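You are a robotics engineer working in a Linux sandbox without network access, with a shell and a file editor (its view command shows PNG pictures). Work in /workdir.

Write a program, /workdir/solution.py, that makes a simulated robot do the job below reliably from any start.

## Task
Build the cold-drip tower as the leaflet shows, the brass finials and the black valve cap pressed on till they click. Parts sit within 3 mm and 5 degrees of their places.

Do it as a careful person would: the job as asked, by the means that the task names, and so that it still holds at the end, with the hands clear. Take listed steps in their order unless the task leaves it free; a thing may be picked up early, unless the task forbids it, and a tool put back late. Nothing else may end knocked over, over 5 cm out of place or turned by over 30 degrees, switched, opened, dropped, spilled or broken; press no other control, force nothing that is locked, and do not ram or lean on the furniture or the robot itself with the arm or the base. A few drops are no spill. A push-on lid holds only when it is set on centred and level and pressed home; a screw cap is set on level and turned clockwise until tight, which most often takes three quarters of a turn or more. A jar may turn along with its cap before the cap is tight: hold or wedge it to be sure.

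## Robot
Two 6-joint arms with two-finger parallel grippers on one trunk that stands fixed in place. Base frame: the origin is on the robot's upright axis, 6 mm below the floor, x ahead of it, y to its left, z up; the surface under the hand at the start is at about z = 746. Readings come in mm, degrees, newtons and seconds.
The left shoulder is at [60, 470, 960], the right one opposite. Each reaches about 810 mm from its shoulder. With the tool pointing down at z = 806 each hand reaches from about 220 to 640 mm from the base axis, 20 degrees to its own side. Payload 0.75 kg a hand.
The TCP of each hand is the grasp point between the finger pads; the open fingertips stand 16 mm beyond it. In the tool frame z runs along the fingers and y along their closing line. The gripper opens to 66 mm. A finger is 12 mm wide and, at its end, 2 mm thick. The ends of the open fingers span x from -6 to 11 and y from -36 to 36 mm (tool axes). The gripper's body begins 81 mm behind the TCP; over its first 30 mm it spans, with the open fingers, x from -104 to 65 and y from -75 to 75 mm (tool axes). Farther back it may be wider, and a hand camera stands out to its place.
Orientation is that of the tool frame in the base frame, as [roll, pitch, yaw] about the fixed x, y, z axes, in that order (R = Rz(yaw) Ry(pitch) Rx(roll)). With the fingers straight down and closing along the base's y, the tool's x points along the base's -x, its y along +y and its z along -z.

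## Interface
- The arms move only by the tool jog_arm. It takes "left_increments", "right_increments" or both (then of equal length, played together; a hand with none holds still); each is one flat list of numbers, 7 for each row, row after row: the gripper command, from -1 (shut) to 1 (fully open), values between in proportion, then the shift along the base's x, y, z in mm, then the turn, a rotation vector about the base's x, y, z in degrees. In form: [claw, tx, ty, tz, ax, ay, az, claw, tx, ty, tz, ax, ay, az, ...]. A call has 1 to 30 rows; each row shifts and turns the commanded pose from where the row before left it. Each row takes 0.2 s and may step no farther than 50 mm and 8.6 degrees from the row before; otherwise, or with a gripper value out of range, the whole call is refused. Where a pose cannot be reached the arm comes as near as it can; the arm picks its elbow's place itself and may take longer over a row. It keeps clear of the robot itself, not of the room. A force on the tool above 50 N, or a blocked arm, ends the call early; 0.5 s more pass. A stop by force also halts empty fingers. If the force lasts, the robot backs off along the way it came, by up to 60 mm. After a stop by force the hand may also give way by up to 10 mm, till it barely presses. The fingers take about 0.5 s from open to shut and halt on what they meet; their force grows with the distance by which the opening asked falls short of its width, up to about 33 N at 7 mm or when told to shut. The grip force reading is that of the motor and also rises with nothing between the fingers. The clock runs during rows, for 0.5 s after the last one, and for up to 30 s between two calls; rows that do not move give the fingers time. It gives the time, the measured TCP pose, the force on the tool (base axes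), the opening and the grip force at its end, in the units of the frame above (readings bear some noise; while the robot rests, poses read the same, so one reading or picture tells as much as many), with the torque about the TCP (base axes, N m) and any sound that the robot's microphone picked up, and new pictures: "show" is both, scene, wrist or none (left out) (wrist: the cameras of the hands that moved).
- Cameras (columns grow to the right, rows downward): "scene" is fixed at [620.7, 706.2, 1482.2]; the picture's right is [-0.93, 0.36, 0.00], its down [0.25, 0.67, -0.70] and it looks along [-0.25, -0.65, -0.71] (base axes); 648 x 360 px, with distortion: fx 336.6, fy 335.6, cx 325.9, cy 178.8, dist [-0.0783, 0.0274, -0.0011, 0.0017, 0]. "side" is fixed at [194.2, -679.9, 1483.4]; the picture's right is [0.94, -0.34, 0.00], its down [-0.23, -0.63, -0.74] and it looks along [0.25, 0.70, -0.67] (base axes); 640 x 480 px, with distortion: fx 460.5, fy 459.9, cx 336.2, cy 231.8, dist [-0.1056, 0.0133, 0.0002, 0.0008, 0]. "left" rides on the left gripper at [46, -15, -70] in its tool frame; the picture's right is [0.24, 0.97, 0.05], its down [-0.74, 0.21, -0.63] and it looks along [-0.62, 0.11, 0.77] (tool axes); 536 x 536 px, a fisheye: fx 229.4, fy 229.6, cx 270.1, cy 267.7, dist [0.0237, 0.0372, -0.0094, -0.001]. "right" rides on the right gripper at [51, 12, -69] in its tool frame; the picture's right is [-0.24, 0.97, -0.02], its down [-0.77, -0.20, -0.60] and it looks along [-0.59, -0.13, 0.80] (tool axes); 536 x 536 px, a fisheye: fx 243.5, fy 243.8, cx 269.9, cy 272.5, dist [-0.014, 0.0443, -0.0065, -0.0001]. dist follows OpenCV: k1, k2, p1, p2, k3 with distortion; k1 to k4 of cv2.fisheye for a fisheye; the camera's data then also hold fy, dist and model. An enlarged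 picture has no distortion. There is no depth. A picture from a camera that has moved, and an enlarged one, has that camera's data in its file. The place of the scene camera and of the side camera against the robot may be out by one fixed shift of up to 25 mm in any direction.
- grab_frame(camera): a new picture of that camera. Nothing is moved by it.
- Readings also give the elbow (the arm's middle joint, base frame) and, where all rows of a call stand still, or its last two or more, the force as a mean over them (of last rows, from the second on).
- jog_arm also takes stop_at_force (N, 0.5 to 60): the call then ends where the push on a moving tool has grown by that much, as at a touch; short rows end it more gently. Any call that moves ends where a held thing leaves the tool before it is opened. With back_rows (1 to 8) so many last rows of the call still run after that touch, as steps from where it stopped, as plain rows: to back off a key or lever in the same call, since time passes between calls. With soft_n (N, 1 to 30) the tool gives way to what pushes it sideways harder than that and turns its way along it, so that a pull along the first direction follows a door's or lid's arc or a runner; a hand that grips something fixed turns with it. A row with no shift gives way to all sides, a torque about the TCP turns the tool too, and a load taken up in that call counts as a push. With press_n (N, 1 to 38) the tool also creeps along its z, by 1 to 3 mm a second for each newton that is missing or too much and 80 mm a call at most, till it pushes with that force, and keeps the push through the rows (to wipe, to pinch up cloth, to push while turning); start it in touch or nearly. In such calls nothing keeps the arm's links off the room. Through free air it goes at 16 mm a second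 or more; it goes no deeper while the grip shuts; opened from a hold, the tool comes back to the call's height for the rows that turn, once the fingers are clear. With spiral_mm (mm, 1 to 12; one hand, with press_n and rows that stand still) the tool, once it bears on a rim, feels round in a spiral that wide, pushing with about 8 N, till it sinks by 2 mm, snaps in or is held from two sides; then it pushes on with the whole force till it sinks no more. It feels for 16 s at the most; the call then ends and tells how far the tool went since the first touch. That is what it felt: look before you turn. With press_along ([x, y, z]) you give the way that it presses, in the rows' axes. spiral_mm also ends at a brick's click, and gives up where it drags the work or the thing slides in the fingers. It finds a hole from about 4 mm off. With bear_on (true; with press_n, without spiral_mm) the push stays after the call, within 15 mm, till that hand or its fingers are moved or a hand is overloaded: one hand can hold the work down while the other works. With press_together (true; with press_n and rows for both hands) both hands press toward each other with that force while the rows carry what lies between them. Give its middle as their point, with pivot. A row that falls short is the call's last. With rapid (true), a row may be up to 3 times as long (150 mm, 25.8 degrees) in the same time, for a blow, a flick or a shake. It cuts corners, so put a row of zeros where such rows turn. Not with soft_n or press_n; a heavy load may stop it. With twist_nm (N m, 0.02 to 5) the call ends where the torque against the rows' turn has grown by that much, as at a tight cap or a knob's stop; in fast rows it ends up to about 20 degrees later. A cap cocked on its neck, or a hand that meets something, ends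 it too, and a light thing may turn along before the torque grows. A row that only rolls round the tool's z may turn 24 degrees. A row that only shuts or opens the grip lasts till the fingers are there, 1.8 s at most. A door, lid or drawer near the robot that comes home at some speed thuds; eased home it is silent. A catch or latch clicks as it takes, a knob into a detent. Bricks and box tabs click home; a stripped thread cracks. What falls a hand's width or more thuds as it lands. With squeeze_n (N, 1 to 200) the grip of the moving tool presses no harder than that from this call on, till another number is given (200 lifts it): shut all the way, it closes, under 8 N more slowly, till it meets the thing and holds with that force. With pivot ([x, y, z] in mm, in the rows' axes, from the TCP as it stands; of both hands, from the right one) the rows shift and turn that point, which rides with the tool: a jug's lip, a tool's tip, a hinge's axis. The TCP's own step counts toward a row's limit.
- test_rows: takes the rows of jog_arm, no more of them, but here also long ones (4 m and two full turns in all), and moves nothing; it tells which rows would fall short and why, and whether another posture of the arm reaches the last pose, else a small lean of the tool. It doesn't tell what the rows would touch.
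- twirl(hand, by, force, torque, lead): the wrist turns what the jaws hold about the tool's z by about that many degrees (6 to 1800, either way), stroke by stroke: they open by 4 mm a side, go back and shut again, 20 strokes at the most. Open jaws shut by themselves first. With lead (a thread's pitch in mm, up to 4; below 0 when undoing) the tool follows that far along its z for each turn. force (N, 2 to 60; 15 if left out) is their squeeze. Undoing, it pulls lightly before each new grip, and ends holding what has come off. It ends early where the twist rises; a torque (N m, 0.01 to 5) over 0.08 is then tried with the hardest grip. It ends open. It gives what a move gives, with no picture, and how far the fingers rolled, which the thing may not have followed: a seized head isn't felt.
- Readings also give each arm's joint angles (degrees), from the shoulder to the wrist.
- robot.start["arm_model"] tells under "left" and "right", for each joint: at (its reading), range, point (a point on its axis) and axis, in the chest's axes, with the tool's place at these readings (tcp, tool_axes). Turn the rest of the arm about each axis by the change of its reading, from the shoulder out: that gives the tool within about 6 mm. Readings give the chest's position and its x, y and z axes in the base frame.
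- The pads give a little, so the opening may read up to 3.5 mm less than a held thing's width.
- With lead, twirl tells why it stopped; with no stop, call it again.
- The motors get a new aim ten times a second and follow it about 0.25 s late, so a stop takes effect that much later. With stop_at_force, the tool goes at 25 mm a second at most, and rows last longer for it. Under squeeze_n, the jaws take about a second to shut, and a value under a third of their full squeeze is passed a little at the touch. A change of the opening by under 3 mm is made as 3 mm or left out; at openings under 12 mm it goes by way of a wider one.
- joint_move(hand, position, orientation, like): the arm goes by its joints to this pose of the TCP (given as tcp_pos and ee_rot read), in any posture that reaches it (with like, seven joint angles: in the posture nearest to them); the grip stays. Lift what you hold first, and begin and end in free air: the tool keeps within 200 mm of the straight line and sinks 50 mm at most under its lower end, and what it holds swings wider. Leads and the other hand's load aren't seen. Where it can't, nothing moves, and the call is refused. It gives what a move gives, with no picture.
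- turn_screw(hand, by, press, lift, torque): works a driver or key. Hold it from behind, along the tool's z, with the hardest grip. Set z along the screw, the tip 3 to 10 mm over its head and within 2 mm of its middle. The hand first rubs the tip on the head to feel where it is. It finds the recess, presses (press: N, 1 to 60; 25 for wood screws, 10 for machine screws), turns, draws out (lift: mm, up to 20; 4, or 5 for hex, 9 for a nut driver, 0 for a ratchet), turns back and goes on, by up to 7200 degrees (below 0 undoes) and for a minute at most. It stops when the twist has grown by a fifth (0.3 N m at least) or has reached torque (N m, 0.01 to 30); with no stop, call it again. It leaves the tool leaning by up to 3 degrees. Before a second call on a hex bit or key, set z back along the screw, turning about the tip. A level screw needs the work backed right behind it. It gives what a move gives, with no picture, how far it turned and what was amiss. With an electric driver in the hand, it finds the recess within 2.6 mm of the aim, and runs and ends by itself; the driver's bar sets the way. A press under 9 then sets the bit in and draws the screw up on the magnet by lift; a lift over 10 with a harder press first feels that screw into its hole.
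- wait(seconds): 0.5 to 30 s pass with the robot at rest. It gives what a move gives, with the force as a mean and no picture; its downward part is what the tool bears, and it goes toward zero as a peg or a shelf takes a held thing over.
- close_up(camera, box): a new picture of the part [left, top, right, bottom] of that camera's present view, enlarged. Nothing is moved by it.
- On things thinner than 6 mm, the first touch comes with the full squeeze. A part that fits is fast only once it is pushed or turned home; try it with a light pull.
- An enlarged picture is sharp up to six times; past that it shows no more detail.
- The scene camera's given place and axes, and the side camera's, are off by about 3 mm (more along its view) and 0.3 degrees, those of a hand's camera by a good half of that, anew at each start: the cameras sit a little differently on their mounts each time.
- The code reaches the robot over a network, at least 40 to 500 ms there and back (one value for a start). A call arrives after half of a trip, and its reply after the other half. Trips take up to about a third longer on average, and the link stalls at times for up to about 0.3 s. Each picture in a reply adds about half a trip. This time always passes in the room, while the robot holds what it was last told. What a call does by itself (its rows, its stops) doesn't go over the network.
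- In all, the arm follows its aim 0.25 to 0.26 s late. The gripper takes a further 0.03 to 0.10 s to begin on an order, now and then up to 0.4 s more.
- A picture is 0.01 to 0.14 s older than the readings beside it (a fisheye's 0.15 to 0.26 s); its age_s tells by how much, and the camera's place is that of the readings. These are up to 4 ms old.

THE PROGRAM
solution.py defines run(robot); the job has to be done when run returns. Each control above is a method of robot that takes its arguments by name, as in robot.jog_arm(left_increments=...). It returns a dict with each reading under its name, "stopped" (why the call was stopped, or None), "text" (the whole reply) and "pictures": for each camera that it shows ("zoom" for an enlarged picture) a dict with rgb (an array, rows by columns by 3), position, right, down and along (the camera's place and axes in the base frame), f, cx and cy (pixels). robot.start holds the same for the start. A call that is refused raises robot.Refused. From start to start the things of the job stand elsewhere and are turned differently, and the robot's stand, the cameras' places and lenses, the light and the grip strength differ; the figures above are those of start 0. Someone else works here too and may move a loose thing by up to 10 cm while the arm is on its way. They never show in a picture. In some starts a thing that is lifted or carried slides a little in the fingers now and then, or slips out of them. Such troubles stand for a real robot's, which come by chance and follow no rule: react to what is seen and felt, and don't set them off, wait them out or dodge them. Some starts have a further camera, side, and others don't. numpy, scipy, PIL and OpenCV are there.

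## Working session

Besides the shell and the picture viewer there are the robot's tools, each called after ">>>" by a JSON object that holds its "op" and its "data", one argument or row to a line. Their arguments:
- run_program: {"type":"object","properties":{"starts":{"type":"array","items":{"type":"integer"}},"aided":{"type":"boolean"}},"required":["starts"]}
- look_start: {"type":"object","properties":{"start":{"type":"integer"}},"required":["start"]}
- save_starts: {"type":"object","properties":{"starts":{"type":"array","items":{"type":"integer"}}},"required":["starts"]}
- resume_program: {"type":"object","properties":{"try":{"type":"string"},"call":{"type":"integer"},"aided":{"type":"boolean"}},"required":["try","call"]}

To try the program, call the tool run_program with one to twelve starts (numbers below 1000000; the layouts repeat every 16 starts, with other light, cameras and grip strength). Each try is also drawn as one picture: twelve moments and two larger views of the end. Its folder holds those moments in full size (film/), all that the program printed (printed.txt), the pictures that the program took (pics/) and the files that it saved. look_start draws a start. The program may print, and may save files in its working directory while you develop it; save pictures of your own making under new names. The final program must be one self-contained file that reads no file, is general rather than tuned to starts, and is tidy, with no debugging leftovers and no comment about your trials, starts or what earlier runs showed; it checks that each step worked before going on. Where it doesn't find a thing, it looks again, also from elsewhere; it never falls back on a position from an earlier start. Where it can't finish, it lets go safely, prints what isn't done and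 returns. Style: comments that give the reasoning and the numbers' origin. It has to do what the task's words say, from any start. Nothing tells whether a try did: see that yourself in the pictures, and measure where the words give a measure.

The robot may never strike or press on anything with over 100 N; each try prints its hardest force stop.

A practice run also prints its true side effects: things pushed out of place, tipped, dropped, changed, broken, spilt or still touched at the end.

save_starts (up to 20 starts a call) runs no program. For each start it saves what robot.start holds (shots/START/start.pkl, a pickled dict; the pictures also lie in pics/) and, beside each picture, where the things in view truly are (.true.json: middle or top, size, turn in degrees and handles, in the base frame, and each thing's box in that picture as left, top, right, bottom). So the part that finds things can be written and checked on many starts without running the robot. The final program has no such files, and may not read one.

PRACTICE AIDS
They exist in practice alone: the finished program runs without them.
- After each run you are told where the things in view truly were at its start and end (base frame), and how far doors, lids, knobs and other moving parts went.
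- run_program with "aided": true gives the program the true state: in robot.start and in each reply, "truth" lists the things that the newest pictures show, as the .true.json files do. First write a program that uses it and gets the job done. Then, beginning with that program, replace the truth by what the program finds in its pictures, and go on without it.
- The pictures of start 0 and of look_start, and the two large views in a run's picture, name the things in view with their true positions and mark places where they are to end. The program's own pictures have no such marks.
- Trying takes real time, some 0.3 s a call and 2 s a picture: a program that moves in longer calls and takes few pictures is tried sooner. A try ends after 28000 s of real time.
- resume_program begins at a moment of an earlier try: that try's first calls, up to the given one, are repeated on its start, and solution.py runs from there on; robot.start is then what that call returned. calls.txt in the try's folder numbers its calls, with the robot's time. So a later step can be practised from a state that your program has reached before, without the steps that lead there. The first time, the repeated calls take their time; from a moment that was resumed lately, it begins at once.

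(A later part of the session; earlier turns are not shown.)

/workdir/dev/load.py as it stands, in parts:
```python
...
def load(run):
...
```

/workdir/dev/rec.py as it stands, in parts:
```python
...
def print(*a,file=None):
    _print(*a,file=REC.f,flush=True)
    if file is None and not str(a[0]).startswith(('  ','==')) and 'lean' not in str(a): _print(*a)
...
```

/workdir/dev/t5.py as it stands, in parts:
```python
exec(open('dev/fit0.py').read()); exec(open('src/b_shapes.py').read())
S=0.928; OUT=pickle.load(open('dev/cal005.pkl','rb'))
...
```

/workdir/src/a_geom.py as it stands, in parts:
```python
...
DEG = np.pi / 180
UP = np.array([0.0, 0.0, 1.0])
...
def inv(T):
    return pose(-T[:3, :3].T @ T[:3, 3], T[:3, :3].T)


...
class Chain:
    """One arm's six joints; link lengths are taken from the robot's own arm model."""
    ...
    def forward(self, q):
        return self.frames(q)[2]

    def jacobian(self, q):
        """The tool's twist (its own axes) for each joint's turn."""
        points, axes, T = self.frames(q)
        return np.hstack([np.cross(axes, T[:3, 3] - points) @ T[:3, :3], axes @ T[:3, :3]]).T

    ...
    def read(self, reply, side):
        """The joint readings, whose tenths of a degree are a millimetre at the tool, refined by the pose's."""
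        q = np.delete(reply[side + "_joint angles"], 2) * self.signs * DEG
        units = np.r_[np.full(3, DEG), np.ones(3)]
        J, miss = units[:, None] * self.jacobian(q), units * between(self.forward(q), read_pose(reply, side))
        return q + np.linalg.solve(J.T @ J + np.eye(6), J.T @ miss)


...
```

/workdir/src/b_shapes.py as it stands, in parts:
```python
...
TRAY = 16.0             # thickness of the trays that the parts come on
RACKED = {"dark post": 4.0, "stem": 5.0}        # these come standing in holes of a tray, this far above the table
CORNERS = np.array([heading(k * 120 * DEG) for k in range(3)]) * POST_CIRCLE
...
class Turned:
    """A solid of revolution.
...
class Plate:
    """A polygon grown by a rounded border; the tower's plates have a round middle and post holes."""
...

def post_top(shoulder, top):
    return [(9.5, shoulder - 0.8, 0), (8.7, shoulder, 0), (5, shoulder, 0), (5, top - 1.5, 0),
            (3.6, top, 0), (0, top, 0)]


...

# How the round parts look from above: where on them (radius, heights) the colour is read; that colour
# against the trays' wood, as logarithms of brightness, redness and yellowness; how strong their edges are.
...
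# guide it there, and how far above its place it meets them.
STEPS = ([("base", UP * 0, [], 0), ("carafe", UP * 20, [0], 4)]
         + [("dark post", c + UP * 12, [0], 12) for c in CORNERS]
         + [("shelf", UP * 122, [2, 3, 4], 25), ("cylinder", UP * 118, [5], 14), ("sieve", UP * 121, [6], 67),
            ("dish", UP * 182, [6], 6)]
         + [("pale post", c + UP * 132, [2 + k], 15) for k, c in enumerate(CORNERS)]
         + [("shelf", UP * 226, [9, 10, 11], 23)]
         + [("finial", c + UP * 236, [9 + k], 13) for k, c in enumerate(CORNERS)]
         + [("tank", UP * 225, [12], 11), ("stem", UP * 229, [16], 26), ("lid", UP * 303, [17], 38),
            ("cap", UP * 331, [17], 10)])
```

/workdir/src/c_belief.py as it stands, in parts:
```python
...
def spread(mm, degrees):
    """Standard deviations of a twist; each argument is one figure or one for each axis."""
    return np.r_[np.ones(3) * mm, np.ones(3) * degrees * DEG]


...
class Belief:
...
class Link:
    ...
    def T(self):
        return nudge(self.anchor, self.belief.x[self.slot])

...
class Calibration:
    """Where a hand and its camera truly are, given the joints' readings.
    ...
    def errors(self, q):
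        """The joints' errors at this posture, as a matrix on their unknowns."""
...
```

```bash
cd /workdir && cat src/h_job.py dev/rec.py dev/build.py dev/off.py dev/load.py dev/replay.py
```

```text
# ---------------------------------------------------------------- the job

# Poses of the left hand (x, y, z, azimuth toward the middle, lean); the right hand's are mirrored.
PARK = (300, 480, 1100, 0, 10)
SURVEY = [(420, 570, 1080, 60, 25), (510, 400, 1090, 0, 0), (460, 200, 1090, 20, 3), (330, 110, 1070, 0, 25),
          (340, 370, 1070, 15, 25)]
PRESSED = ("finial", "cap")


class Job:
    def __init__(self, robot):
        self.belief = Belief()
        self.arms = [Arm(robot, side, self.belief) for side in ("left", "right")]
        self.kit = Kit(self.belief, self.arms)
        self.planner = Planner(self.kit)

    # ------------------------------------------------------------ getting about and looking

    def station(self, arm, x, y, z, azimuth, lean):
        return pose([x, y * arm.outward, z], tool_rotation(-azimuth * arm.outward * DEG, lean * DEG))

    def travel(self, arm, T, roll=0.0):
        goal = arm.calibration.readings_for(T, roll)
        if goal is None:
            raise Trouble("out of reach")
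        for q in self.planner.route(arm, goal):
            arm.swing(q)

    def hover(self, arm, T, height):
        """Goes to so much above T, in the posture from which the tool can come straight down to it."""
        roll = 0.0
        for level in np.linspace(0, height, 5):
            q = arm.calibration.readings_for(raised(T, level), roll)
            roll = roll if q is None else q[3]
        self.travel(arm, raised(T, height), roll)

    def park(self, arm):
        self.travel(arm, self.station(arm, *PARK))

    def look(self, arm, parts, points=None):
        """Takes a picture and learns from it; returns the parts that it shows where they may be."""
        view, seen = arm.view(points), []
        shown = [] #DEV
        for part in parts:
            match = self.kit.match(view, part)
            shown.append((part, match, part.frame().T)) #DEV
            if match.quality > 0.33 and match.share > 0.12:
                self.kit.accept(part, match)
                seen.append(part)
        REC.look(self, view, shown, seen) #DEV
        return seen

    def around(self, part, margin, top=np.inf):
        """Points that enclose the part, up to some height on it."""
        points = hull_points(part)
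        points = np.vstack([points, points * [1, 1, 0] + UP * part.shape.height * self.belief.scale])
        points[:, 2] = np.minimum(points[:, 2], top)
        points = apply(part.frame().T, points)
        return np.vstack([points + margin * axis for axis in np.vstack([np.eye(3), -np.eye(3)])])

    def circle(self, arm, point, distance=300):
        """Pictures of a place from above and from two sides."""
        views = []
        for turn, lean in ((50, 30), (0, 3), (-50, 30)):
            for share in (1, 0.7, 0.4, 0):
                T = self.planner.vantage(arm, point, distance, turn * share, lean + (30 - lean) * (1 - share))
                if self.planner.strain(arm, T, 0) < np.inf and self.planner.room(arm)(apply(T, finger_points(66))) > 25:
                    self.travel(arm, T)
                    views.append(arm.view())
                    break
        return views

    def survey(self):
        kit, views = self.kit, []
        for arm in self.arms:
            arm.swing(self.planner.aloft(arm, arm.q, 1080))
            arm.swing(arm.chain.inverse(self.station(arm, *PARK)))
        for arm in self.arms:
            for station in SURVEY:
                arm.swing(arm.chain.inverse(self.station(arm, *station)))
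                views.append(arm.view())
        if not kit.calibrate(views):
            raise Trouble("the base and the shelves are not to be seen")
        kit.find_trays([(view, view.camera().T) for view in views])
        for arm, tray in zip(self.arms, kit.trays):
            for view in self.circle(arm, tray.frame().T[:3, 3] + 30 * UP):
                arm.calibration.moved_to(view.q)
                for part in [kit.base] + kit.of("shelf") + [tray]:
                    match = kit.match(view, part)
                    if match.quality > 0.42 and match.share > 0.4:
                        kit.accept(part, match)
                views.append(view)
            self.park(arm)
        missing = kit.find(views, [part for part in kit.parts if part.kind in LOOKS])
        print("missing", [p.kind for p in missing], "scale %.3f" % self.belief.scale) #DEV

    def draw_base(self):
        """Slides the base within easy reach of both arms, by the fingertips in its recess."""
        kit, base = self.kit, self.kit.base
        floor = apply(base.frame().T, UP * 20 * self.belief.scale)
        shift = self.planner.site() - base.frame().T[:3, 3]
        if np.linalg.norm(shift) < 25:
            return
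        options = []
        for arm, lean in product(self.arms, range(15, 51, 5)):
            R = tool_rotation(arm.bearing(floor + shift / 2), lean * DEG)
            T = pose(floor + 12 * unit(shift) - R @ [9, 0, 16], R)
            room = min(self.planner.room(arm, hands=False)(apply(T, BODY) + t * shift) for t in np.linspace(0, 1, 5))
            cost = sum(self.planner.strain(arm, pose(t * shift) @ T, 40) for t in (0, 1)) + max(20 - room, 0) ** 2 / 20
            options.append((cost + lean / 100, arm, T))
        _, arm, T = min(options, key=lambda option: option[0])
        arm.grip(20)
        self.hover(arm, T, 50)
        arm.line(raised(T, 8))
        arm.line(raised(T, -2), 3, push=(0, 6))
        arm.line(pose(shift + 8 * unit(shift)) @ raised(T, -2), push=(6, 6))
        arm.line(arm.frame().T, push=(6, 0))
        shift = (arm.frame().T - T)[:3, 3] * [1, 1, 0]
        arm.line(raised(arm.frame().T, 60))
        arm.grip(66)
        base.link.become(Frame(pose(shift)) @ base.frame(), spread((10, 10, 0.3), (0.1, 0.1, 10)))
        for arm in (arm, self.planner.other(arm)):
            self.travel(arm, self.planner.vantage(arm, base.frame().T[:3, 3], 270, 0, 25))
            if not self.look(arm, [base], self.around(base, 15)):
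                raise Trouble("base lost")
            self.park(arm)

    # ------------------------------------------------------------ one part

    def pick(self, arm, part, grasp):
        planner, scale = self.planner, self.belief.scale
        lift, width = planner.lift_for(part), GRIPS[part.kind][0] * scale
        self.hover(arm, part.frame().T @ grasp, lift)
        arm.grip(66)
        part.link.loosen(spread((2, 2, 0.3), (1, 1, 2 * (part.kind == "shelf"))))
        if not self.look(arm, [part], self.around(part, 12)):
            raise Trouble("it is not where it was")
        if planner.opening_for(part) < 63:
            arm.grip(planner.opening_for(part))
        arm.line(raised(part.frame().T @ grasp, lift - LIFT + 12))
        self.look(arm, [part], self.around(part, 6))
        arm.line(raised(part.frame().T @ grasp, 6))
        arm.line(part.frame().T @ grasp, 3)
        print("  at grasp", between(part.frame().T @ grasp, arm.frame().T) / spread(1, 1)) #DEV
        arm.grip(0)
        print("  opening %.1f of %.1f" % (arm.opening, width)) #DEV
        if not -5 < arm.opening - width < 3:
            raise Trouble("the fingers did not get it")
        self.take_over(arm, part)
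        arm.line(raised(arm.frame().T, LIFT + 15), 4)

    def take_over(self, arm, part):
        """The shut fingers have centred the part between them."""
        part.pass_to(arm, spread(0, 0))
        arm.held = part
        T = part.link.T
        middle = apply(inv(T), PAD) * UP + WEB * self.belief.scale * (part.kind == "shelf")
        part.link.become(Frame(pose([0, -apply(T, middle)[1], 0])) @ part.link.frame(),
                         spread(1.5, (2, 2, 2 * (part.kind == "shelf"))))

    def place(self, arm, helper, part):
        kit, planner = self.kit, self.planner
        cost, berth = planner.berth(arm, part, inv(part.link.T), planner.room(arm, hands=False))
        entry, guides = part.entry * self.belief.scale, kit.guides(part)
        if cost == np.inf: print("  no berth") #DEV

        def tool(height):
            return raised(kit.target(part) @ berth, height) @ inv(part.link.T)

        def miss():
            return (part.frame().T - kit.target(part) @ berth)[:3, 3]

        def sight(margin):
            for eye in (arm, helper):
                mouth = apply(kit.target(part), ring_points(part.shape.radius + 20, entry - 20, 20)[0])
                self.look(eye, guides + [part], np.vstack([self.around(part, margin), mouth]))
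            print("  miss", miss() - UP * entry, "tilt", part.frame().T[:2, 2] / DEG) #DEV

        self.look(arm, [part], self.around(part, 8))
        self.hover(arm, tool(0), kit.headroom(part) + 30)
        part.link.loosen(spread(0.5, (0.5, 0.5, 0.5 * (part.kind == "shelf"))))
        kit.base.link.loosen(spread((1, 1, 0), (0, 0, 0.5)))
        sight(8)
        arm.line(tool(entry + 12), 4)
        arm.line(tool(entry + 8), 2)
        sight(4)
        for _ in range(4):
            arm.line(tool(entry + 3), 2)
            print("  near", miss() - UP * entry) #DEV
            if np.hypot(*miss()[:2]) < 0.7:
                break
            arm.line(tool(entry + 12), 4)
        for height in np.linspace(entry + 3, 0, int(entry / 12) + 2)[1:-1]:
            arm.line(tool(height), 2, push=(0, 0))
            print("  down", miss(), arm.force) #DEV
        arm.line(tool(0), 2, push=(0, 0 if berth[2, 3] else 2))
        print("  in", miss(), arm.force) #DEV
        if part.kind in PRESSED:
            for push in (10, 20, 30):
                arm.line(tool(0), 2, push=(push - 10, push))
                print("  press", miss(), arm.force, [l for l in arm.text.split("\n") if "sound" in l or "click" in l]) #DEV
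            arm.line(tool(0), 2, push=(30, 0))
        part.link.loosen(spread(1, (1, 1, 0.5 * (part.kind == "shelf"))))
        self.look(helper, guides + [part], self.around(part, 15))
        print("  seated", miss()) #DEV
        arm.grip(GRIPS[part.kind][0] * self.belief.scale + 7)
        arm.held, part.holder = None, kit.base
        part.link.become(Frame(pose(part.place)), spread((1.5, 1.5, 3), (1, 1, 0.3 * (part.kind == "shelf"))))
        arm.line(raised(arm.frame().T, planner.lift_for(part) + 10), 5)
        arm.grip(66)
        kit.base.link.loosen(spread((1, 1, 0), (0, 0, 0.5)))
        for eye in (helper, arm):
            self.look(eye, guides + [part], self.around(part, 25))
        print("  left at", between(pose(part.place), part.link.T) / spread(1, 1)) #DEV

    def fit(self, part):
        arm, grasp, worker = self.planner.choose(part)
        helper = self.planner.other(arm)
        print(part.kind, arm.side, "lean %.0f" % (np.arccos(-grasp[2, 2]) / DEG), "cost %.1f" % self.planner.cost) #DEV
        mouth = apply(self.kit.target(part), ring_points(min(part.shape.radius, 66), part.entry + 5, 20)[0])
        T = self.planner.lookout(helper, mouth, worker, part)
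        if self.planner.room(helper)(apply(T, np.vstack([BODY, finger_points(66)]))) < 30:
            self.park(arm)
        self.travel(helper, T)
        self.pick(arm, part, grasp)
        self.place(arm, helper, part)

    def build(self):
        if not self.kit.base.found: #DEV
            self.survey()
            self.draw_base()
        for part in self.kit.parts[1:]:
            if part.holder is not self.kit.base:
                REC.mark(self, part) #DEV
                if not part.found: continue #DEV
                self.fit(part)
        for arm in self.arms:
            self.park(arm)


def run(robot):
    job = Job(robot)
    job = REC.resume(job) #DEV
    job.build()

# ---- dev recorder
import pickle as _pickle, time as _time, traceback as _tb, os as _os
np.set_printoptions(precision=1,suppress=True,linewidth=200)
_ARM=('aim','command','claw','ways','bias','doubt','mount')
class _Rec:
    def __init__(s,robot):
        s._r=robot; s.start=robot.start; s.Refused=robot.Refused; s.log=[('start',{},s._strip(robot.start),0)]; s.real=0; s.n=0; s.state=None
        if RESUME:
            s.state=_pickle.loads(RESUME); s.now=robot.start; s.start=s.state['start']; s.n=s.state['n']
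            for p in s.start['pictures'].values(): p['rgb']=np.zeros((536,536,3),np.uint8)
    def _strip(s,r):
        r=dict(r); r['pictures']={k:{a:(b if a!='rgb' else 0) for a,b in p.items()} for k,p in r.get('pictures',{}).items()}
        return r
    def note(s,tag,data): s.log.append(('note',tag,data,0))
    def look(s,job,view,shown,seen):
        im=np.clip(view.colour[:,:,::-1],0,255).astype(np.uint8); t=[]
        for part,m,T0 in shown:
            if m.count>=12:
                P,_=m.edges(m.T); s.note('match',(part.kind,m.T,P,m.quality,m.share,part.holder is view.arm))
                for p in view.lens.project(apply(m.T,P)): cv2.circle(im,tuple((p*16).astype(int).tolist()),14,(0,255,0) if part in seen else (0,0,255),-1,cv2.LINE_AA,4)
            t.append('%s q%d s%d u%d d%.1f'%(part.kind[:4],100*m.quality,100*m.share,getattr(m,'surprise',0),np.linalg.norm((m.T-m.expected)[:3,3]))+('' if part in seen else '!'))
        cv2.imwrite('v%04d.jpg'%s.n,im,[cv2.IMWRITE_JPEG_QUALITY,85]); print('   #%d'%s.n,view.arm.side[0],', '.join(t),file=s.f)
    def mark(s,job,part):
        K=job.kit; ps=K.parts+K.trays; i=K.parts.index(part); print('== step',i,'call',s.n)
        _pickle.dump(dict(n=s.n,start=s._strip(s.start),x=job.belief.x,P=job.belief.P,parts=[(p.found,p.link.anchor,p.holder is K.base) for p in ps],arms=[{k:getattr(a,k) for k in _ARM} for a in job.arms]),open('state%d.pkl'%i,'wb'))
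        if i>=STOP: raise SystemExit
    def resume(s,job):
        d=s.state
        if d:
            K=job.kit
            for a,v in zip(job.arms,d['arms']):
                a.__dict__.update(v)
                a.note(s._r.wait(seconds=0.5)); s.n+=1
            job.belief.x,job.belief.P=d['x'],d['P']
            for p,(f,a,h) in zip(K.parts+K.trays,d['parts']): p.found,p.link.anchor,p.holder=f,a,K.base if h else None
        return job
    def __getattr__(s,n):
        f=getattr(s._r,n)
        def g(**k):
            s.n+=1; t=_time.time(); r=f(**k); t=_time.time()-t; s.real+=t
            s.log.append((n,k,s._strip(r),t)); return r
        return g
_run=run; _print=print
def print(*a,file=None):
    _print(*a,file=REC.f,flush=True)
    if file is None and not str(a[0]).startswith(('  ','==')) and 'lean' not in str(a): _print(*a)
def run(robot):
    global REC
    REC=R=_Rec(robot); t=_time.time(); R.f=open('trace.txt','w')
    try: _run(R)
    except SystemExit: pass
    except Exception: print(_tb.format_exc()[-500:])
    finally:
        _pickle.dump(R.log,open('log.pkl','wb')); print('real %.0f s, in calls %.0f s, cpu %.0f, calls %d'%(_time.time()-t,R.real,_time.process_time(),R.n)); R.f.close()
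# build.py [stop [run step]]  |  build.py final
import sys,glob,pickle,base64,zlib
s=''.join(open(f).read() for f in sorted(glob.glob('/workdir/src/*.py'))); a=sys.argv[1:]
if a==['final']: s=''.join(l for l in s.splitlines(True) if not l.rstrip().endswith('#DEV'))
else:
    s+='\nSTOP=%d\nRESUME=None\n'%int(a[0] if a else 99)
    if len(a)>1:
        b=open(f'/workdir/runs/{a[1]}/state{a[2]}.pkl','rb').read(); print('resume at call',pickle.loads(b)['n'])
        s+='import base64,zlib\nRESUME=zlib.decompress(base64.b64decode(%r))\n'%base64.b64encode(zlib.compress(b))
    s+=open('/workdir/dev/rec.py').read()
compile(s,'s','exec'); open('/workdir/solution.py','w').write(s)
import os; os.environ["OMP_NUM_THREADS"]=os.environ["OPENBLAS_NUM_THREADS"]="1"
# offline helpers
import sys,time; sys.path.insert(0,'/workdir/dev')
from load import *
import glob as _g
for _f in sorted(_g.glob('/workdir/src/*.py')): exec(compile(open(_f).read(),_f,'exec'))
cv2.setNumThreads(1)
SC=[.928,.949,1.07,1.012,1.035,1.016,1.051,.963,.981,.98,1.072,1.013,1.0,.926,1.021,.937]
NAMES={'drip tower base':'base','dark post':'dark post','pale post':'pale post','tower shelf':'shelf','drip carafe':'carafe','grounds cylinder':'cylinder','drip sieve':'sieve','shower dish':'dish','water tank':'tank','valve stem':'stem','tank lid':'lid'}
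def true_pose(t,s):
    k=NAMES[t['name']]; p=np.r_[t['centre'][:2],t['centre'][2]-SHAPES[k].height*s/2]; a=(t['yaw']+90)*DEG
    if k in('base','shelf'): return k,pose(p-heading(a)*16.5*s,rot([0,0,a]))
    return k,pose(p)
def truths(L,s):
    out={}
    for n,k,r in L:
        if n!='note':
            for t in r.get('truth',[]):
                if t['name'] in NAMES: out[(t['name'],tuple(np.round(np.array(t['centre'][:2])/1)))]=true_pose(t,s)
    return list(out.values())
class FakeArm:
    def __init__(s,belief,start,side):
        s.side=side; s.chain=Chain(start,side); s.mount=inv(read_pose(start,side))@camera_pose(start['pictures'][side]); s.calibration=Calibration(belief,s.chain,s.mount); s.note(start); s.held=None
    def note(s,r):
        if s.side+'_tcp_pos' in r: s.q=s.chain.read(r,s.side); s.opening=r[s.side+'_grip_width']; s.read=read_pose(r,s.side)
    def frame(s): return s.calibration.tool(s.q,s.read)
def overlay(view,matches,im=None,z=1,col=(0,255,0)):
    if im is None: im=cv2.resize(np.clip(view.colour[:,:,::-1],0,255).astype(np.uint8),None,fx=z,fy=z,interpolation=cv2.INTER_CUBIC)
    for m in matches:
        P,_=m.edges(m.T)
        for p in (view.lens.project(apply(m.T,P))+.5)*z-.5: cv2.circle(im,tuple((p*16).astype(int).tolist()),12,col,-1,cv2.LINE_AA,4)
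    return im
import pickle,cv2,glob,numpy as np,sys
sys.path.insert(0,'/workdir/dev')
from mont import mont
np.set_printoptions(precision=2,suppress=True,linewidth=200)
class Pic(dict):
    def __getitem__(s,k):
        v=dict.__getitem__(s,k)
        if k=='rgb' and not isinstance(v,np.ndarray):
            v=s['rgb']=np.ascontiguousarray(cv2.imread(s['file'])[:,:,::-1])
        return v
def load(run):
    log=pickle.load(open(f'/workdir/runs/{run}/log.pkl','rb')); n=-1; out=[]
    files=sorted(glob.glob(f'/workdir/runs/{run}/pics/*.png'),key=lambda f:int(f.split('/')[-1].split('_')[0]))
    by={}
    for f in files: by.setdefault(f.split('_')[-1][:-4],[]).append(f)
    for name,k,r,t in log:
        if name!='note':
            for c in list(r['pictures']):
                r['pictures'][c]=Pic(r['pictures'][c]); r['pictures'][c]['file']=by[c].pop(0) if by.get(c) else None
        out.append((name,k,r))
    return out
# replays a run's own solution.py against its log; saves every look's geometry to runs/X/looks.pkl
import os; os.environ["OMP_NUM_THREADS"]=os.environ["OPENBLAS_NUM_THREADS"]="1"
import sys; sys.path.insert(0,'/workdir/dev')
from load import *
run_=sys.argv[1]; L=[e for e in load(run_) if e[0]!='note']
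exec(open(f'/workdir/runs/{run_}/solution.py').read())
class Rp:
    class Refused(Exception): pass
    start=L[0][2]; n=0; f=open('/dev/null','w'); out=[]
    def note(s,*a): pass
    def mark(s,*a): pass
    def resume(s,j): return j
    def look(s,job,view,shown,seen):
        for part,m,T0 in shown:
            H=np.eye(4) if part.holder is None else part.holder.frame().T
            s.out.append(dict(n=s.n,kind=part.kind,idx=job.kit.parts.index(part),held=isinstance(part.holder,Arm),C=view.camera().T,H=H,T=m.T,T0=T0,q=m.quality,scale=job.belief.scale,side=view.arm.side,hands=[(a.frame().T,a.opening) for a in job.arms]))
    def __getattr__(s,name):
        def g(**k):
            if s.n+1>=len(L): raise SystemExit
            e=L[s.n+1]
            if e[0]!=name or (name=='joint_move' and np.abs(np.subtract(k['position'],e[1]['position'])).max()>3): raise s.Refused('x')
            s.n+=1; return e[2]
        return g
REC=Rp()
try: _run(REC)
except BaseException as e: _print(repr(e))
_print(REC.n,len(L),len(REC.out)); pickle.dump(REC.out,open(f'/workdir/runs/{run_}/looks.pkl','wb'))
```

View /workdir/start0/pics/000_side.png

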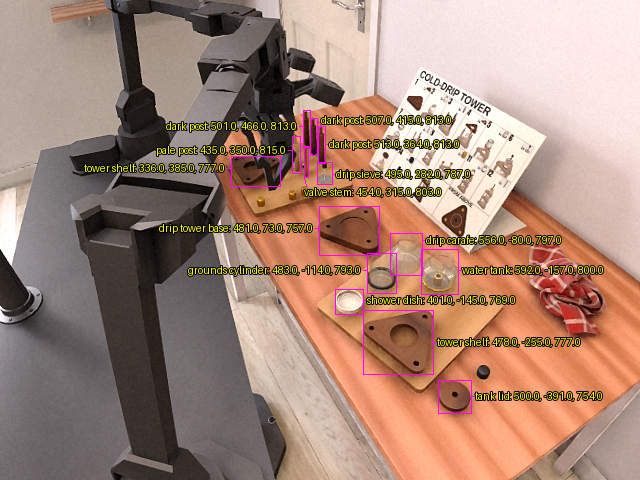

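```bash
cd /workdir && cat runs/012_start4/trace.txt | head -90; ls runs/012_start4 | head -30
```

```text
missing [] scale 1.032
   #48 r base q8 s99 u0 d2.4!
Traceback (most recent call last):
  File "solution.py", line 1728, in run
    try: _run(R)
         ~~~~^^^
  File "solution.py", line 1674, in run
    job.build()
    ~~~~~~~~~^^
  File "solution.py", line 1661, in build
    self.draw_base()
    ~~~~~~~~~~~~~~^^
  File "solution.py", line 1555, in draw_base
    raise Trouble("base lost")
<run_path>.Trouble: base lost

real 148 s, in calls 83 s, cpu 51, calls 48
calls.txt
film
film.png
log.pkl
pics
printed.txt
solution.py
trace.txt
v0048.jpg
```

```bash
cd /workdir && python3 - <<'EOF'
s=open('src/b_shapes.py').read()
a=s.index('def post_top'); b=s.index('# How the round parts look')
s=s[:a]+'''def rod(radius, bottom, top, foot=0.6, head=0.6):
    """The side of a cylinder with both edges broken."""
    return [(radius - foot, bottom, 0), (radius, bottom + foot, 0), (radius, top - head, 0), (radius - head, top, 0)]


def solid(profile):
    return [(0, profile[0][1], 0)] + profile + [(0, profile[-1][1], 0)]


def knob(radius, bottom, top, high, wide):
    return solid(rod(radius, bottom, top)[:2] + [(radius, top - high, 0), (radius - 0.3 * wide, top - 0.3 * high, 0),
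                                                 (radius - wide, top, 0)])


def collar(radius, bottom, top):
    return [(27.5, top, 0), (27.5, bottom, 0), (radius, bottom, 0), (radius, top, 0), (27.5, top, 0), (27.5, bottom, 0)]


def mouth(radius, top):
    return [(radius, top, 1), (radius - 2.5, top, 1), (radius - 2.5, top - 9, 0)]


SHAPES = {
    "tray": Plate([(138, 133, 0), (-138, 133, 0), (-138, -133, 0), (138, -133, 0)], 12, TRAY),
    "base": Plate(CORNERS, 26, 24, middle=37.25),
    "shelf": Plate(CORNERS, 17, 10, middle=28.35, through=True),
    "dark post": Turned([solid(rod(5, 0, 138, 1.5)[:2] + [(5, 15.5, 0)] + rod(9.5, 15.5, 112.5) + [(5, 112.5, 0)]
                               + rod(5, 0, 138, head=1.5)[2:])], [(0, 9.5, 16, 112), (0, 5, 1.2, 136.8)]),
    "pale post": Turned([solid(rod(9.5, 0, 96) + [(5, 96, 0)] + rod(5, 0, 118.5, head=1.5)[2:])],
                        [(0, 9.5, 0.5, 95.5), (0, 5, 90, 117.3)]),
    "stem": Turned([solid(rod(5, 0, 116.5, 3, 1.5))], [(0, 5, 2.6, 115.3)]),
    "finial": Turned([knob(10.5, 0, 22.2, 3, 3.5)], [(0, 10.5, 0.5, 19.7)], [(10.5, 0, 22.2)]),
    "cap": Turned([knob(12.1, 0, 18, 4, 4.7)], [(0, 12.1, 0.5, 14.7)], [(12.1, 0, 18)]),
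    "sieve": Turned([[(0, 0, 0), (23.5, 0, 0), (23.5, 1.3, 1), (2, 1.3, 0), (2, 41.8, 0)],
                     knob(6.4, 41.8, 56.5, 1.5, 1.5)], [(0, 23.5, 0, 1.3), (0, 2, 0, 43), (0, 6.4, 42.3, 55.5)]),
    "dish": Turned([[(0, 0, 0), (22.7, 0, 0), (23.9, 1.2, 0), (23.9, 6, 0), (29, 6, 0), (29, 18, 1), (26.9, 18, 1),
                     (26.9, 9, 0)]], [(0, 23.5, 0.5, 7), (0, 29, 6, 8), (26.9, 29, 6, 18)]),
    "lid": Turned([[(0, 0, 0), (22.4, 0, 0), (23.6, 1.2, 0), (23.6, 6, 0), (29, 6, 0), (29, 16.1, 0), (28, 17.1, 0),
                    (5.75, 17.1, 1), (5.75, 0, 0)]], [(5.75, 23.2, 0.5, 8), (5.75, 29, 6, 16.4)]),
    "carafe": Turned([], [], [(36.3, 0, 49), (30, 49, 57), (23.2, 49, 78)],
                     glass=[[(0, 0, 0), (34.8, 0, 0), (36.3, 1.5, 0), (36.3, 43.6, 0), (23.2, 61, 0)] + mouth(23.2, 78)]),
    "cylinder": Turned([collar(32.4, 16, 21)], [(27.5, 32.4, 16, 21)], [(27.5, 0, 70), (32.4, 16, 21)],
                       glass=[[(0, 0, 0), (27.5, 0, 0)] + mouth(27.5, 70)], bore=25),
    "tank": Turned([collar(32.3, 11.3, 15), [(0, 3, 0), (9, 3, 0), (9, 28.7, 1), (5.6, 28.7, 1), (5.6, 20, 0)]],
                   [(27.5, 32.3, 11.3, 15), (5.6, 9, 3, 28.7)], [(27.2, 0, 85), (38, 16, 62), (33, 11, 68)],
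                   glass=[[(0, 0, 0), (27.5, 0, 0), (27.5, 11, 0)],
                          [(32, 15, 0), (38, 23, 0), (38, 55.7, 0), (27.2, 68.5, 0)] + mouth(27.2, 85)]),
}

'''+s[b:]
s=s.replace('RACKED = {"dark post": 4.0, "stem": 5.0} ','RACKED = {"dark post": 2.5, "stem": 2.0} ')
a=s.index('STEPS = (')
s=s[:a]+'''STEPS = ([("base", UP * 0, [], 0), ("carafe", UP * 20, [0], 4)]
         + [("dark post", c + UP * 8.5, [0], 15.5) for c in CORNERS]
         + [("shelf", UP * 121, [2, 3, 4], 25.5), ("cylinder", UP * 115, [5], 16), ("sieve", UP * 118, [6], 67),
            ("dish", UP * 179, [6], 6)]
         + [("pale post", c + UP * 131, [2 + k], 15.5) for k, c in enumerate(CORNERS)]
         + [("shelf", UP * 227, [9, 10, 11], 22.5)]
         + [("finial", c + UP * 237, [9 + k], 12.5) for k, c in enumerate(CORNERS)]
         + [("tank", UP * 225.7, [12], 11.3), ("stem", UP * 227, [16], 27), ("lid", UP * 304.7, [17], 39),
            ("cap", UP * 333, [17], 10)])


'''
open('src/b_shapes.py','w').write(s)
EOF
cat dev/t22.py dev/t17.py dev/t12.py; cat runs/012_start3/trace.txt | head -70
```

```text
exec(open('/workdir/dev/off.py').read())
np.set_printoptions(precision=2,sign=' ',floatmode='fixed')
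L=[r for n,k,r in load(sys.argv[1]) if n=='note' and k in('line','swing')]
for r in L[int(sys.argv[2]):int(sys.argv[3])]:
    if len(r)==4: print('swing',r[0],(r[1]/DEG).round().astype(int),'err',(r[3]-r[1])/DEG); continue
    side,before,wanted,a0,aim,q,ways,pace,push,f=r
    print('want',(wanted-before)/DEG,'miss',(q-wanted)/DEG,'lag',(q-aim)/DEG,push or '')
exec(open('/workdir/dev/t12.py').read().split("if __name__")[0])
for st in map(int,sys.argv[1:]):
    ok,K,V,tr,res,X=survey(st); B=K.belief; t0=time.time(); K.find_trays([(v,v.camera().T) for v in V]); R=[p for p in K.parts if p.kind in LOOKS]; miss=K.find(V,R); o=[]
    for kind in LOOKS:
        s=kind[:4]
        for p in K.of(kind):
            if not p.found: s+=' MISS'; continue
            d=min([np.linalg.norm(T[:3,3]-p.frame().T[:3,3]) for k,T in tr if k==kind]+([0] if kind in('cap','finial') else [])); s+=' %d%s'%(100*p.merit,'!%d'%d if d>5 else '')
        nx=max([m for m,pl,k in K.offers if k==kind and all(np.linalg.norm((pl-p.frame().T[:3,3])[:2])>p.shape.radius+.6*SHAPES[k].radius for p in K.parts if p.found)]+[0]); o.append(s+'/%d'%(100*nx))
    print(st,'%.0fs'%(time.time()-t0),', '.join(o))
exec(open('/workdir/dev/off.py').read())
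def survey(st):
    L=load(f'010_start{st}'); B=Belief(); A={k:FakeArm(B,L[0][2],k) for k in('left','right')}; V=[]
    for n,k,r in L[1:]:
        for a in A.values(): a.note(r)
        V+=[View(p,A[c]) for c,p in r['pictures'].items() if c in A]
    del V[5]
    K=Kit(B,list(A.values())); ok=K.calibrate(V); tr=truths(L,SC[st])
    pl=[p for p in K.parts if p.found]
    E=np.array([p.frame().T[:3,3] for p in pl]); G=np.array([min((T[:3,3] for k,T in tr if k==p.kind),key=lambda x:np.linalg.norm(x-e)) for p,e in zip(pl,E)])
    a=np.angle((((E-E.mean(0))@[1,1j,0])*np.conj((G-G.mean(0))@[1,1j,0])).sum()); X=pose(E.mean(0),rot(UP*a))@pose(-G.mean(0))
    return ok,K,V,[(k,X@T) for k,T in tr],E-apply(X,G),X
if __name__=='__main__':
  ims=[]
  for st in map(int,sys.argv[1:]):
    t0=time.time(); ok,K,V,tr,res,X=survey(st); B=K.belief; sd=np.sqrt(np.diag(B.P))
    print(st,ok,'%.0fs'%(time.time()-t0),'scale %.3f (%.3f) sd %.3f'%(B.scale,SC[st],sd[0]),'res',np.abs(res).max(0),'shift',apply(X,[480,0,750])-[480,0,750],*[f'{a.side[0]} mount {B.x[a.calibration.mount.slot][:3]} sd {sd[a.calibration.mount.slot][:3]}' for a in K.arms])
    g=np.stack(np.meshgrid(np.arange(850,130,-1.5),np.arange(700,-700,-1.5),indexing='ij'),-1); g=np.dstack([g,np.full(g.shape[:2],B.table+16*B.scale)]); S=[]
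    for v in V:
        c=apply(inv(v.camera().T),g); im=sample(v.colour,v.lens.project(c)); im[~v.shows(c.reshape(-1,3)).reshape(g.shape[:2])]=np.nan; S.append(im)
    ims.append(np.nan_to_num(np.nanmedian(S,0)).astype(np.uint8)[:,:,::-1])
  mont(ims,2,'out/m.png',1)
missing ['finial'] scale 1.014
   #48 l base q75 s93 u6 d21.9
   #51 r base q79 s100 u5 d1.4
== step 1 call 52
carafe right lean 20 cost 0.8
   #56 r cara q53 s100 u0 d1.7
   #59 r cara q50 s100 u2 d0.3
  at grasp [-0.3  1.1 -0.8 -0.3 -0.1 -0. ]
  opening 45.9 of 46.6
   #64 r cara q46 s88 u0 d0.1
   #68 r base q68 s80 u1 d0.9, cara q44 s88 u1 d0.6
   #69 l base q71 s100 u1 d0.3, cara q27 s70 u0 d0.1!
  miss [-0.8  1.4 26.8] tilt [-0.  -0.5]
   #72 r base q69 s80 u1 d0.2, cara q45 s88 u0 d0.1
   #73 l base q66 s90 u0 d0.1, cara q22 s73 u0 d0.1!
  miss [-0.4 -0.3  6.6] tilt [0.1 0.1]
  near [0.4 0.2 3.4]
  in [1.2 0.4 0.5] [ 0.6 -0.4  1.8]
   #76 l base q68 s77 u1 d0.0, cara q41 s52 u4 d1.3
  seated [ 0.4  0.2 -0.6]
   #80 l base q70 s93 u0 d0.1, cara q39 s79 u1 d1.9
   #81 r base q72 s80 u0 d0.2, cara q54 s87 u14 d1.6
  left at [ 0.3 -0.1 -0.1  0.1  0.1  0. ]
== step 2 call 81
dark post left lean 25 cost 1.0
   #88 l dark q68 s100 u0 d1.4
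   #91 l dark q68 s100 u1 d0.4
  at grasp [ 0.8 -0.8  0.1 -0.  -0.2  0.1]
  opening 17.7 of 19.2
   #96 l dark q71 s80 u0 d0.9
   #100 l base q70 s32 u0 d0.6, dark q77 s80 u3 d1.0
   #101 r base q61 s41 u1 d1.5, dark q9 s76 u0 d0.4!
  miss [-1.  -2.  30.6] tilt [-0.   0.6]
   #104 l base q67 s27 u1 d0.2, dark q74 s80 u1 d0.2
   #105 r base q64 s38 u0 d0.4, dark q11 s78 u3 d0.4!
  miss [0.3 1.9 5.8] tilt [-0.3 -0.2]
  near [ 0.2 -1.2  3.6]
  near [ 1.9 -1.5  6. ]
  near [-1.1 -0.6  2.5]
  near [-1.5 -1.4  4.2]
  down [ 0.2 -0.1  7.7] [-0.2  0.5  1.6]
  in [ 0.  -0.2 -2.6] [ 0.5 -0.4  1.1]
   #116 r base q63 s25 u2 d0.3, dark q73 s51 u17 d3.8
  seated [ 2.5  2.  -2.6]
   #120 r base q62 s28 u0 d0.2, dark q71 s82 u13 d5.4
   #121 l base q68 s19 u0 d0.4, dark q16 s91 u10 d2.2!
  left at [ 2.9  3.2 -2.5 -1.4  1.3  0. ]
== step 3 call 121
dark post left lean 20 cost 1.0
   #125 l dark q76 s100 u0 d2.0
   #128 l dark q75 s100 u2 d0.7
  at grasp [ 0.5 -0.4  0.7  0.   0.1  0. ]
  opening 17.7 of 19.2
   #133 l dark q82 s80 u0 d0.9
   #137 l base q61 s70 u1 d1.1, dark q67 s80 u2 d0.7
   #138 r base q62 s49 u0 d0.2, dark q19 s76 u1 d0.1!
  miss [-0.6 -2.2 28.9] tilt [0.4 0.2]
   #141 l base q56 s59 u6 d0.7, dark q65 s80 u0 d0.1
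   #142 r base q62 s45 u0 d0.1, dark q15 s76 u1 d0.1!
  miss [0.1 1.  7.3] tilt [-0.2  0.1]
  near [ 1.9 -1.2  4.9]
  near [-0.4  2.5  1. ]
  near [ 0.3 -1.2  3.2]
  near [0.2 0.3 1.7]
  down [ 0.5 -0.8  9.7] [ 1.2 -1.4  2.3]
  in [-0.1  0.  -0.4] [ 0.8 -2.8  1.6]
   #152 r base q57 s29 u0 d0.1, dark q66 s54 u15 d3.5
  seated [ 2.   2.6 -0.5]
   #156 r base q66 s35 u0 d0.1, dark q74 s83 u8 d4.1
   #157 l base q59 s52 u1 d0.8, dark q14 s100 u8 d0.4!
```

```bash
cd /workdir && cat > dev/t26.py <<'EOF'
exec(open('/workdir/dev/off.py').read())
from scipy.optimize import minimize
runs=sys.argv[1:]; D=[]
for run_ in runs:
    L=load(run_); st=L[0][2]
    for side in ('left','right'):
        ch=Chain(st,side); cal=Calibration(Belief(),ch,np.eye(4)); seq=[]; qp=ch.read(st,side)
        for n,k,r in L:
            if n!='note' or k not in('line','swing') or r[0]!=side: continue
            if k=='swing':
                _,want,aim,q=r; e=dict(kind='swing',before=qp,want=want,aim=aim,q=q,ways=np.where(want>qp,1,-1),push=None)
            else:
                _,before,want,a0,aim,q,ways,pace,push,f=r; e=dict(kind='line',before=before,want=want,aim=aim,q=q,ways=ways,push=push)
            qp=q; e['w']=cal.errors(q)[1,6]; J=ch.jacobian(q); R=ch.forward(q)[:3,:3]; e['J']=J; e['Ji']=np.linalg.inv(J.T@np.diag([1,1,1,1e4,1e4,1e4])@J+1e2*np.eye(6))@J.T@np.diag([1,1,1,1e4,1e4,1e4])
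            e['tip']=R@J[:3]+np.cross((R@J[3:]).T,[0,0,-65]).T; seq.append(e)
        D.append(seq)
def go(p,show=False):
    npos,nrot,nj,b0,drift,dmin,fr,dr=np.exp(p); out=[]
    for seq in D:
        x=np.zeros(18); P=np.diag(np.r_[np.full(6,b0),np.full(6,fr),np.full(6,dr)]**2)*DEG**2
        for e in seq:
            if e['push']: continue
            w=e['w']; ways=e['ways']; base=(np.array([0,.28+.13*w,.4,0,.25,0])-np.array([.12,.3+.08*abs(w),.43,.29,.3,.22])*ways)*DEG
            move=np.abs(e['want']-e['before']); k=np.exp(-move.max()/(drift*DEG)-dmin)
            x[:6]*=k; P[:6]*=k; P[:,:6]*=k; P[:6,:6]+=np.eye(6)*(1-k*k)*(b0*DEG)**2
            H=np.hstack([np.eye(6),-np.diag(ways),np.eye(6)]); r=e['q']-e['aim']-base-H@x; moved=move>0
            r=np.where(moved,r,0)
            if e['kind']=='line' and 1<np.linalg.norm(e['tip']@(e['want']-e['before']))<30: out.append(e['tip']@r)
            N=e['Ji']@np.diag(spread(npos,nrot)**2)@e['Ji'].T+np.diag(np.where(moved,nj,10)**2)*DEG**2
            G=P@H.T@np.linalg.inv(H@P@H.T+N); x+=G@np.clip(r,-DEG,DEG); P-=G@H@P
        if show: print(len(seq),x[6:12]/DEG,x[12:]/DEG)
    out=np.array(out); d=np.hypot(out[:,0],out[:,1])
    if show: print(len(d),'lat',np.percentile(d,[50,75,90,97]),'z',np.percentile(abs(out[:,2]),[50,75,90,97]))
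    return np.minimum(np.linalg.norm(out,axis=1),3).mean()
p=np.log([.3,.2,.03,.1,30,.02,.1,.1]); go(p,True)
p=minimize(go,p,method='Powell',options=dict(maxfev=300)).x; print(np.exp(p)); go(p,True)
EOF
python3 dev/t26.py 012_start3 012_start10 013_start4 013_start28 014_start3 014_start4 015_start4
```

```text
84 [-0.03 -0.04 -0.06 -0.11 -0.11 -0.05] [-0.04 -0.02 -0.01  0.01 -0.06  0.02]
32 [-0.   -0.05  0.04 -0.1  -0.1  -0.07] [ 0.02 -0.05 -0.01  0.03 -0.08  0.01]
138 [-0.06 -0.02 -0.04 -0.19 -0.09 -0.13] [-0.05 -0.01  0.03 -0.02 -0.11  0.01]
66 [-0.05 -0.03 -0.07 -0.15 -0.12 -0.11] [ 0.04 -0.02  0.02  0.   -0.09 -0.01]
115 [-0.05 -0.1  -0.06 -0.12 -0.11 -0.11] [ 0.02 -0.11  0.07 -0.05 -0.11  0.07]
116 [-0.06 -0.02 -0.03 -0.13 -0.08 -0.11] [-0.01 -0.06  0.08  0.02 -0.11 -0.04]
92 [-0.06 -0.05 -0.03 -0.09 -0.12 -0.06] [-0.01 -0.08  0.05 -0.04 -0.08  0.04]
80 [-0.07 -0.08 -0.04 -0.12 -0.09 -0.1 ] [ 0.02 -0.07  0.04  0.02 -0.08 -0.07]
4 [-0.05 -0.    0.05 -0.07  0.01 -0.03] [-0.06  0.02 -0.04 -0.06  0.    0.01]
2 [ 0.01 -0.03  0.04 -0.04 -0.04 -0.02] [ 0.01 -0.03 -0.01  0.04 -0.05 -0.02]
4 [-0.06 -0.07  0.04 -0.05 -0.08 -0.05] [-0.05 -0.03 -0.02 -0.02 -0.04 -0.01]
2 [ 0.   -0.03  0.07 -0.07 -0.01 -0.07] [ 0.   -0.01 -0.01  0.07 -0.02 -0.02]
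3 [-0.07 -0.07  0.06 -0.04 -0.06 -0.  ] [-0.07 -0.03 -0.04 -0.   -0.09 -0.  ]
2 [ 0.02 -0.04  0.05 -0.08 -0.   -0.03] [ 0.02 -0.02 -0.    0.08 -0.02  0.01]
199 lat [1.16 1.77 2.67 3.66] z [0.63 1.18 1.98 3.7 ]
[  0.     0.01   0.14   0.11 158.05   0.01   0.02   0.02]
84 [-0.02 -0.02 -0.02 -0.09 -0.07 -0.04] [-0.01 -0.   -0.    0.   -0.01  0.  ]
32 [ 0.01 -0.02  0.01 -0.03 -0.04 -0.03] [ 0.   -0.01 -0.    0.01 -0.01 -0.  ]
138 [-0.03 -0.   -0.01 -0.11 -0.06 -0.07] [-0.01 -0.01  0.02 -0.   -0.03  0.01]
66 [-0.02  0.01 -0.   -0.05 -0.04 -0.04] [ 0.01 -0.01  0.01 -0.   -0.02  0.  ]
115 [-0.02 -0.1  -0.07 -0.04 -0.1  -0.05] [-0.   -0.04  0.02 -0.01 -0.04  0.02]
116 [-0.02 -0.04 -0.03 -0.06 -0.04 -0.06] [-0.   -0.04  0.03 -0.02 -0.06  0.01]
92 [-0.03 -0.06 -0.04 -0.02 -0.09 -0.01] [-0.01 -0.04  0.02 -0.   -0.04  0.  ]
80 [-0.03 -0.06 -0.02 -0.03 -0.05 -0.03] [ 0.01 -0.03  0.01 -0.01 -0.03 -0.  ]
4 [-0.   -0.   -0.   -0.01 -0.   -0.01] [-0.    0.   -0.01 -0.    0.01  0.  ]
2 [-0. -0.  0. -0. -0. -0.] [-0. -0.  0.  0. -0. -0.]
4 [-0.   -0.01 -0.   -0.02 -0.01 -0.02] [-0.   -0.   -0.   -0.01 -0.    0.  ]
2 [-0.   -0.    0.01 -0.01  0.   -0.01] [-0.   -0.    0.    0.01 -0.   -0.01]
3 [-0.   -0.01  0.01 -0.01 -0.   -0.  ] [-0.   -0.    0.    0.   -0.01 -0.  ]
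2 [ 0.   -0.    0.   -0.01  0.   -0.  ] [ 0.   -0.    0.    0.01 -0.   -0.  ]
199 lat [1.07 1.56 2.13 3.38] z [0.63 1.21 1.8  2.91]
```

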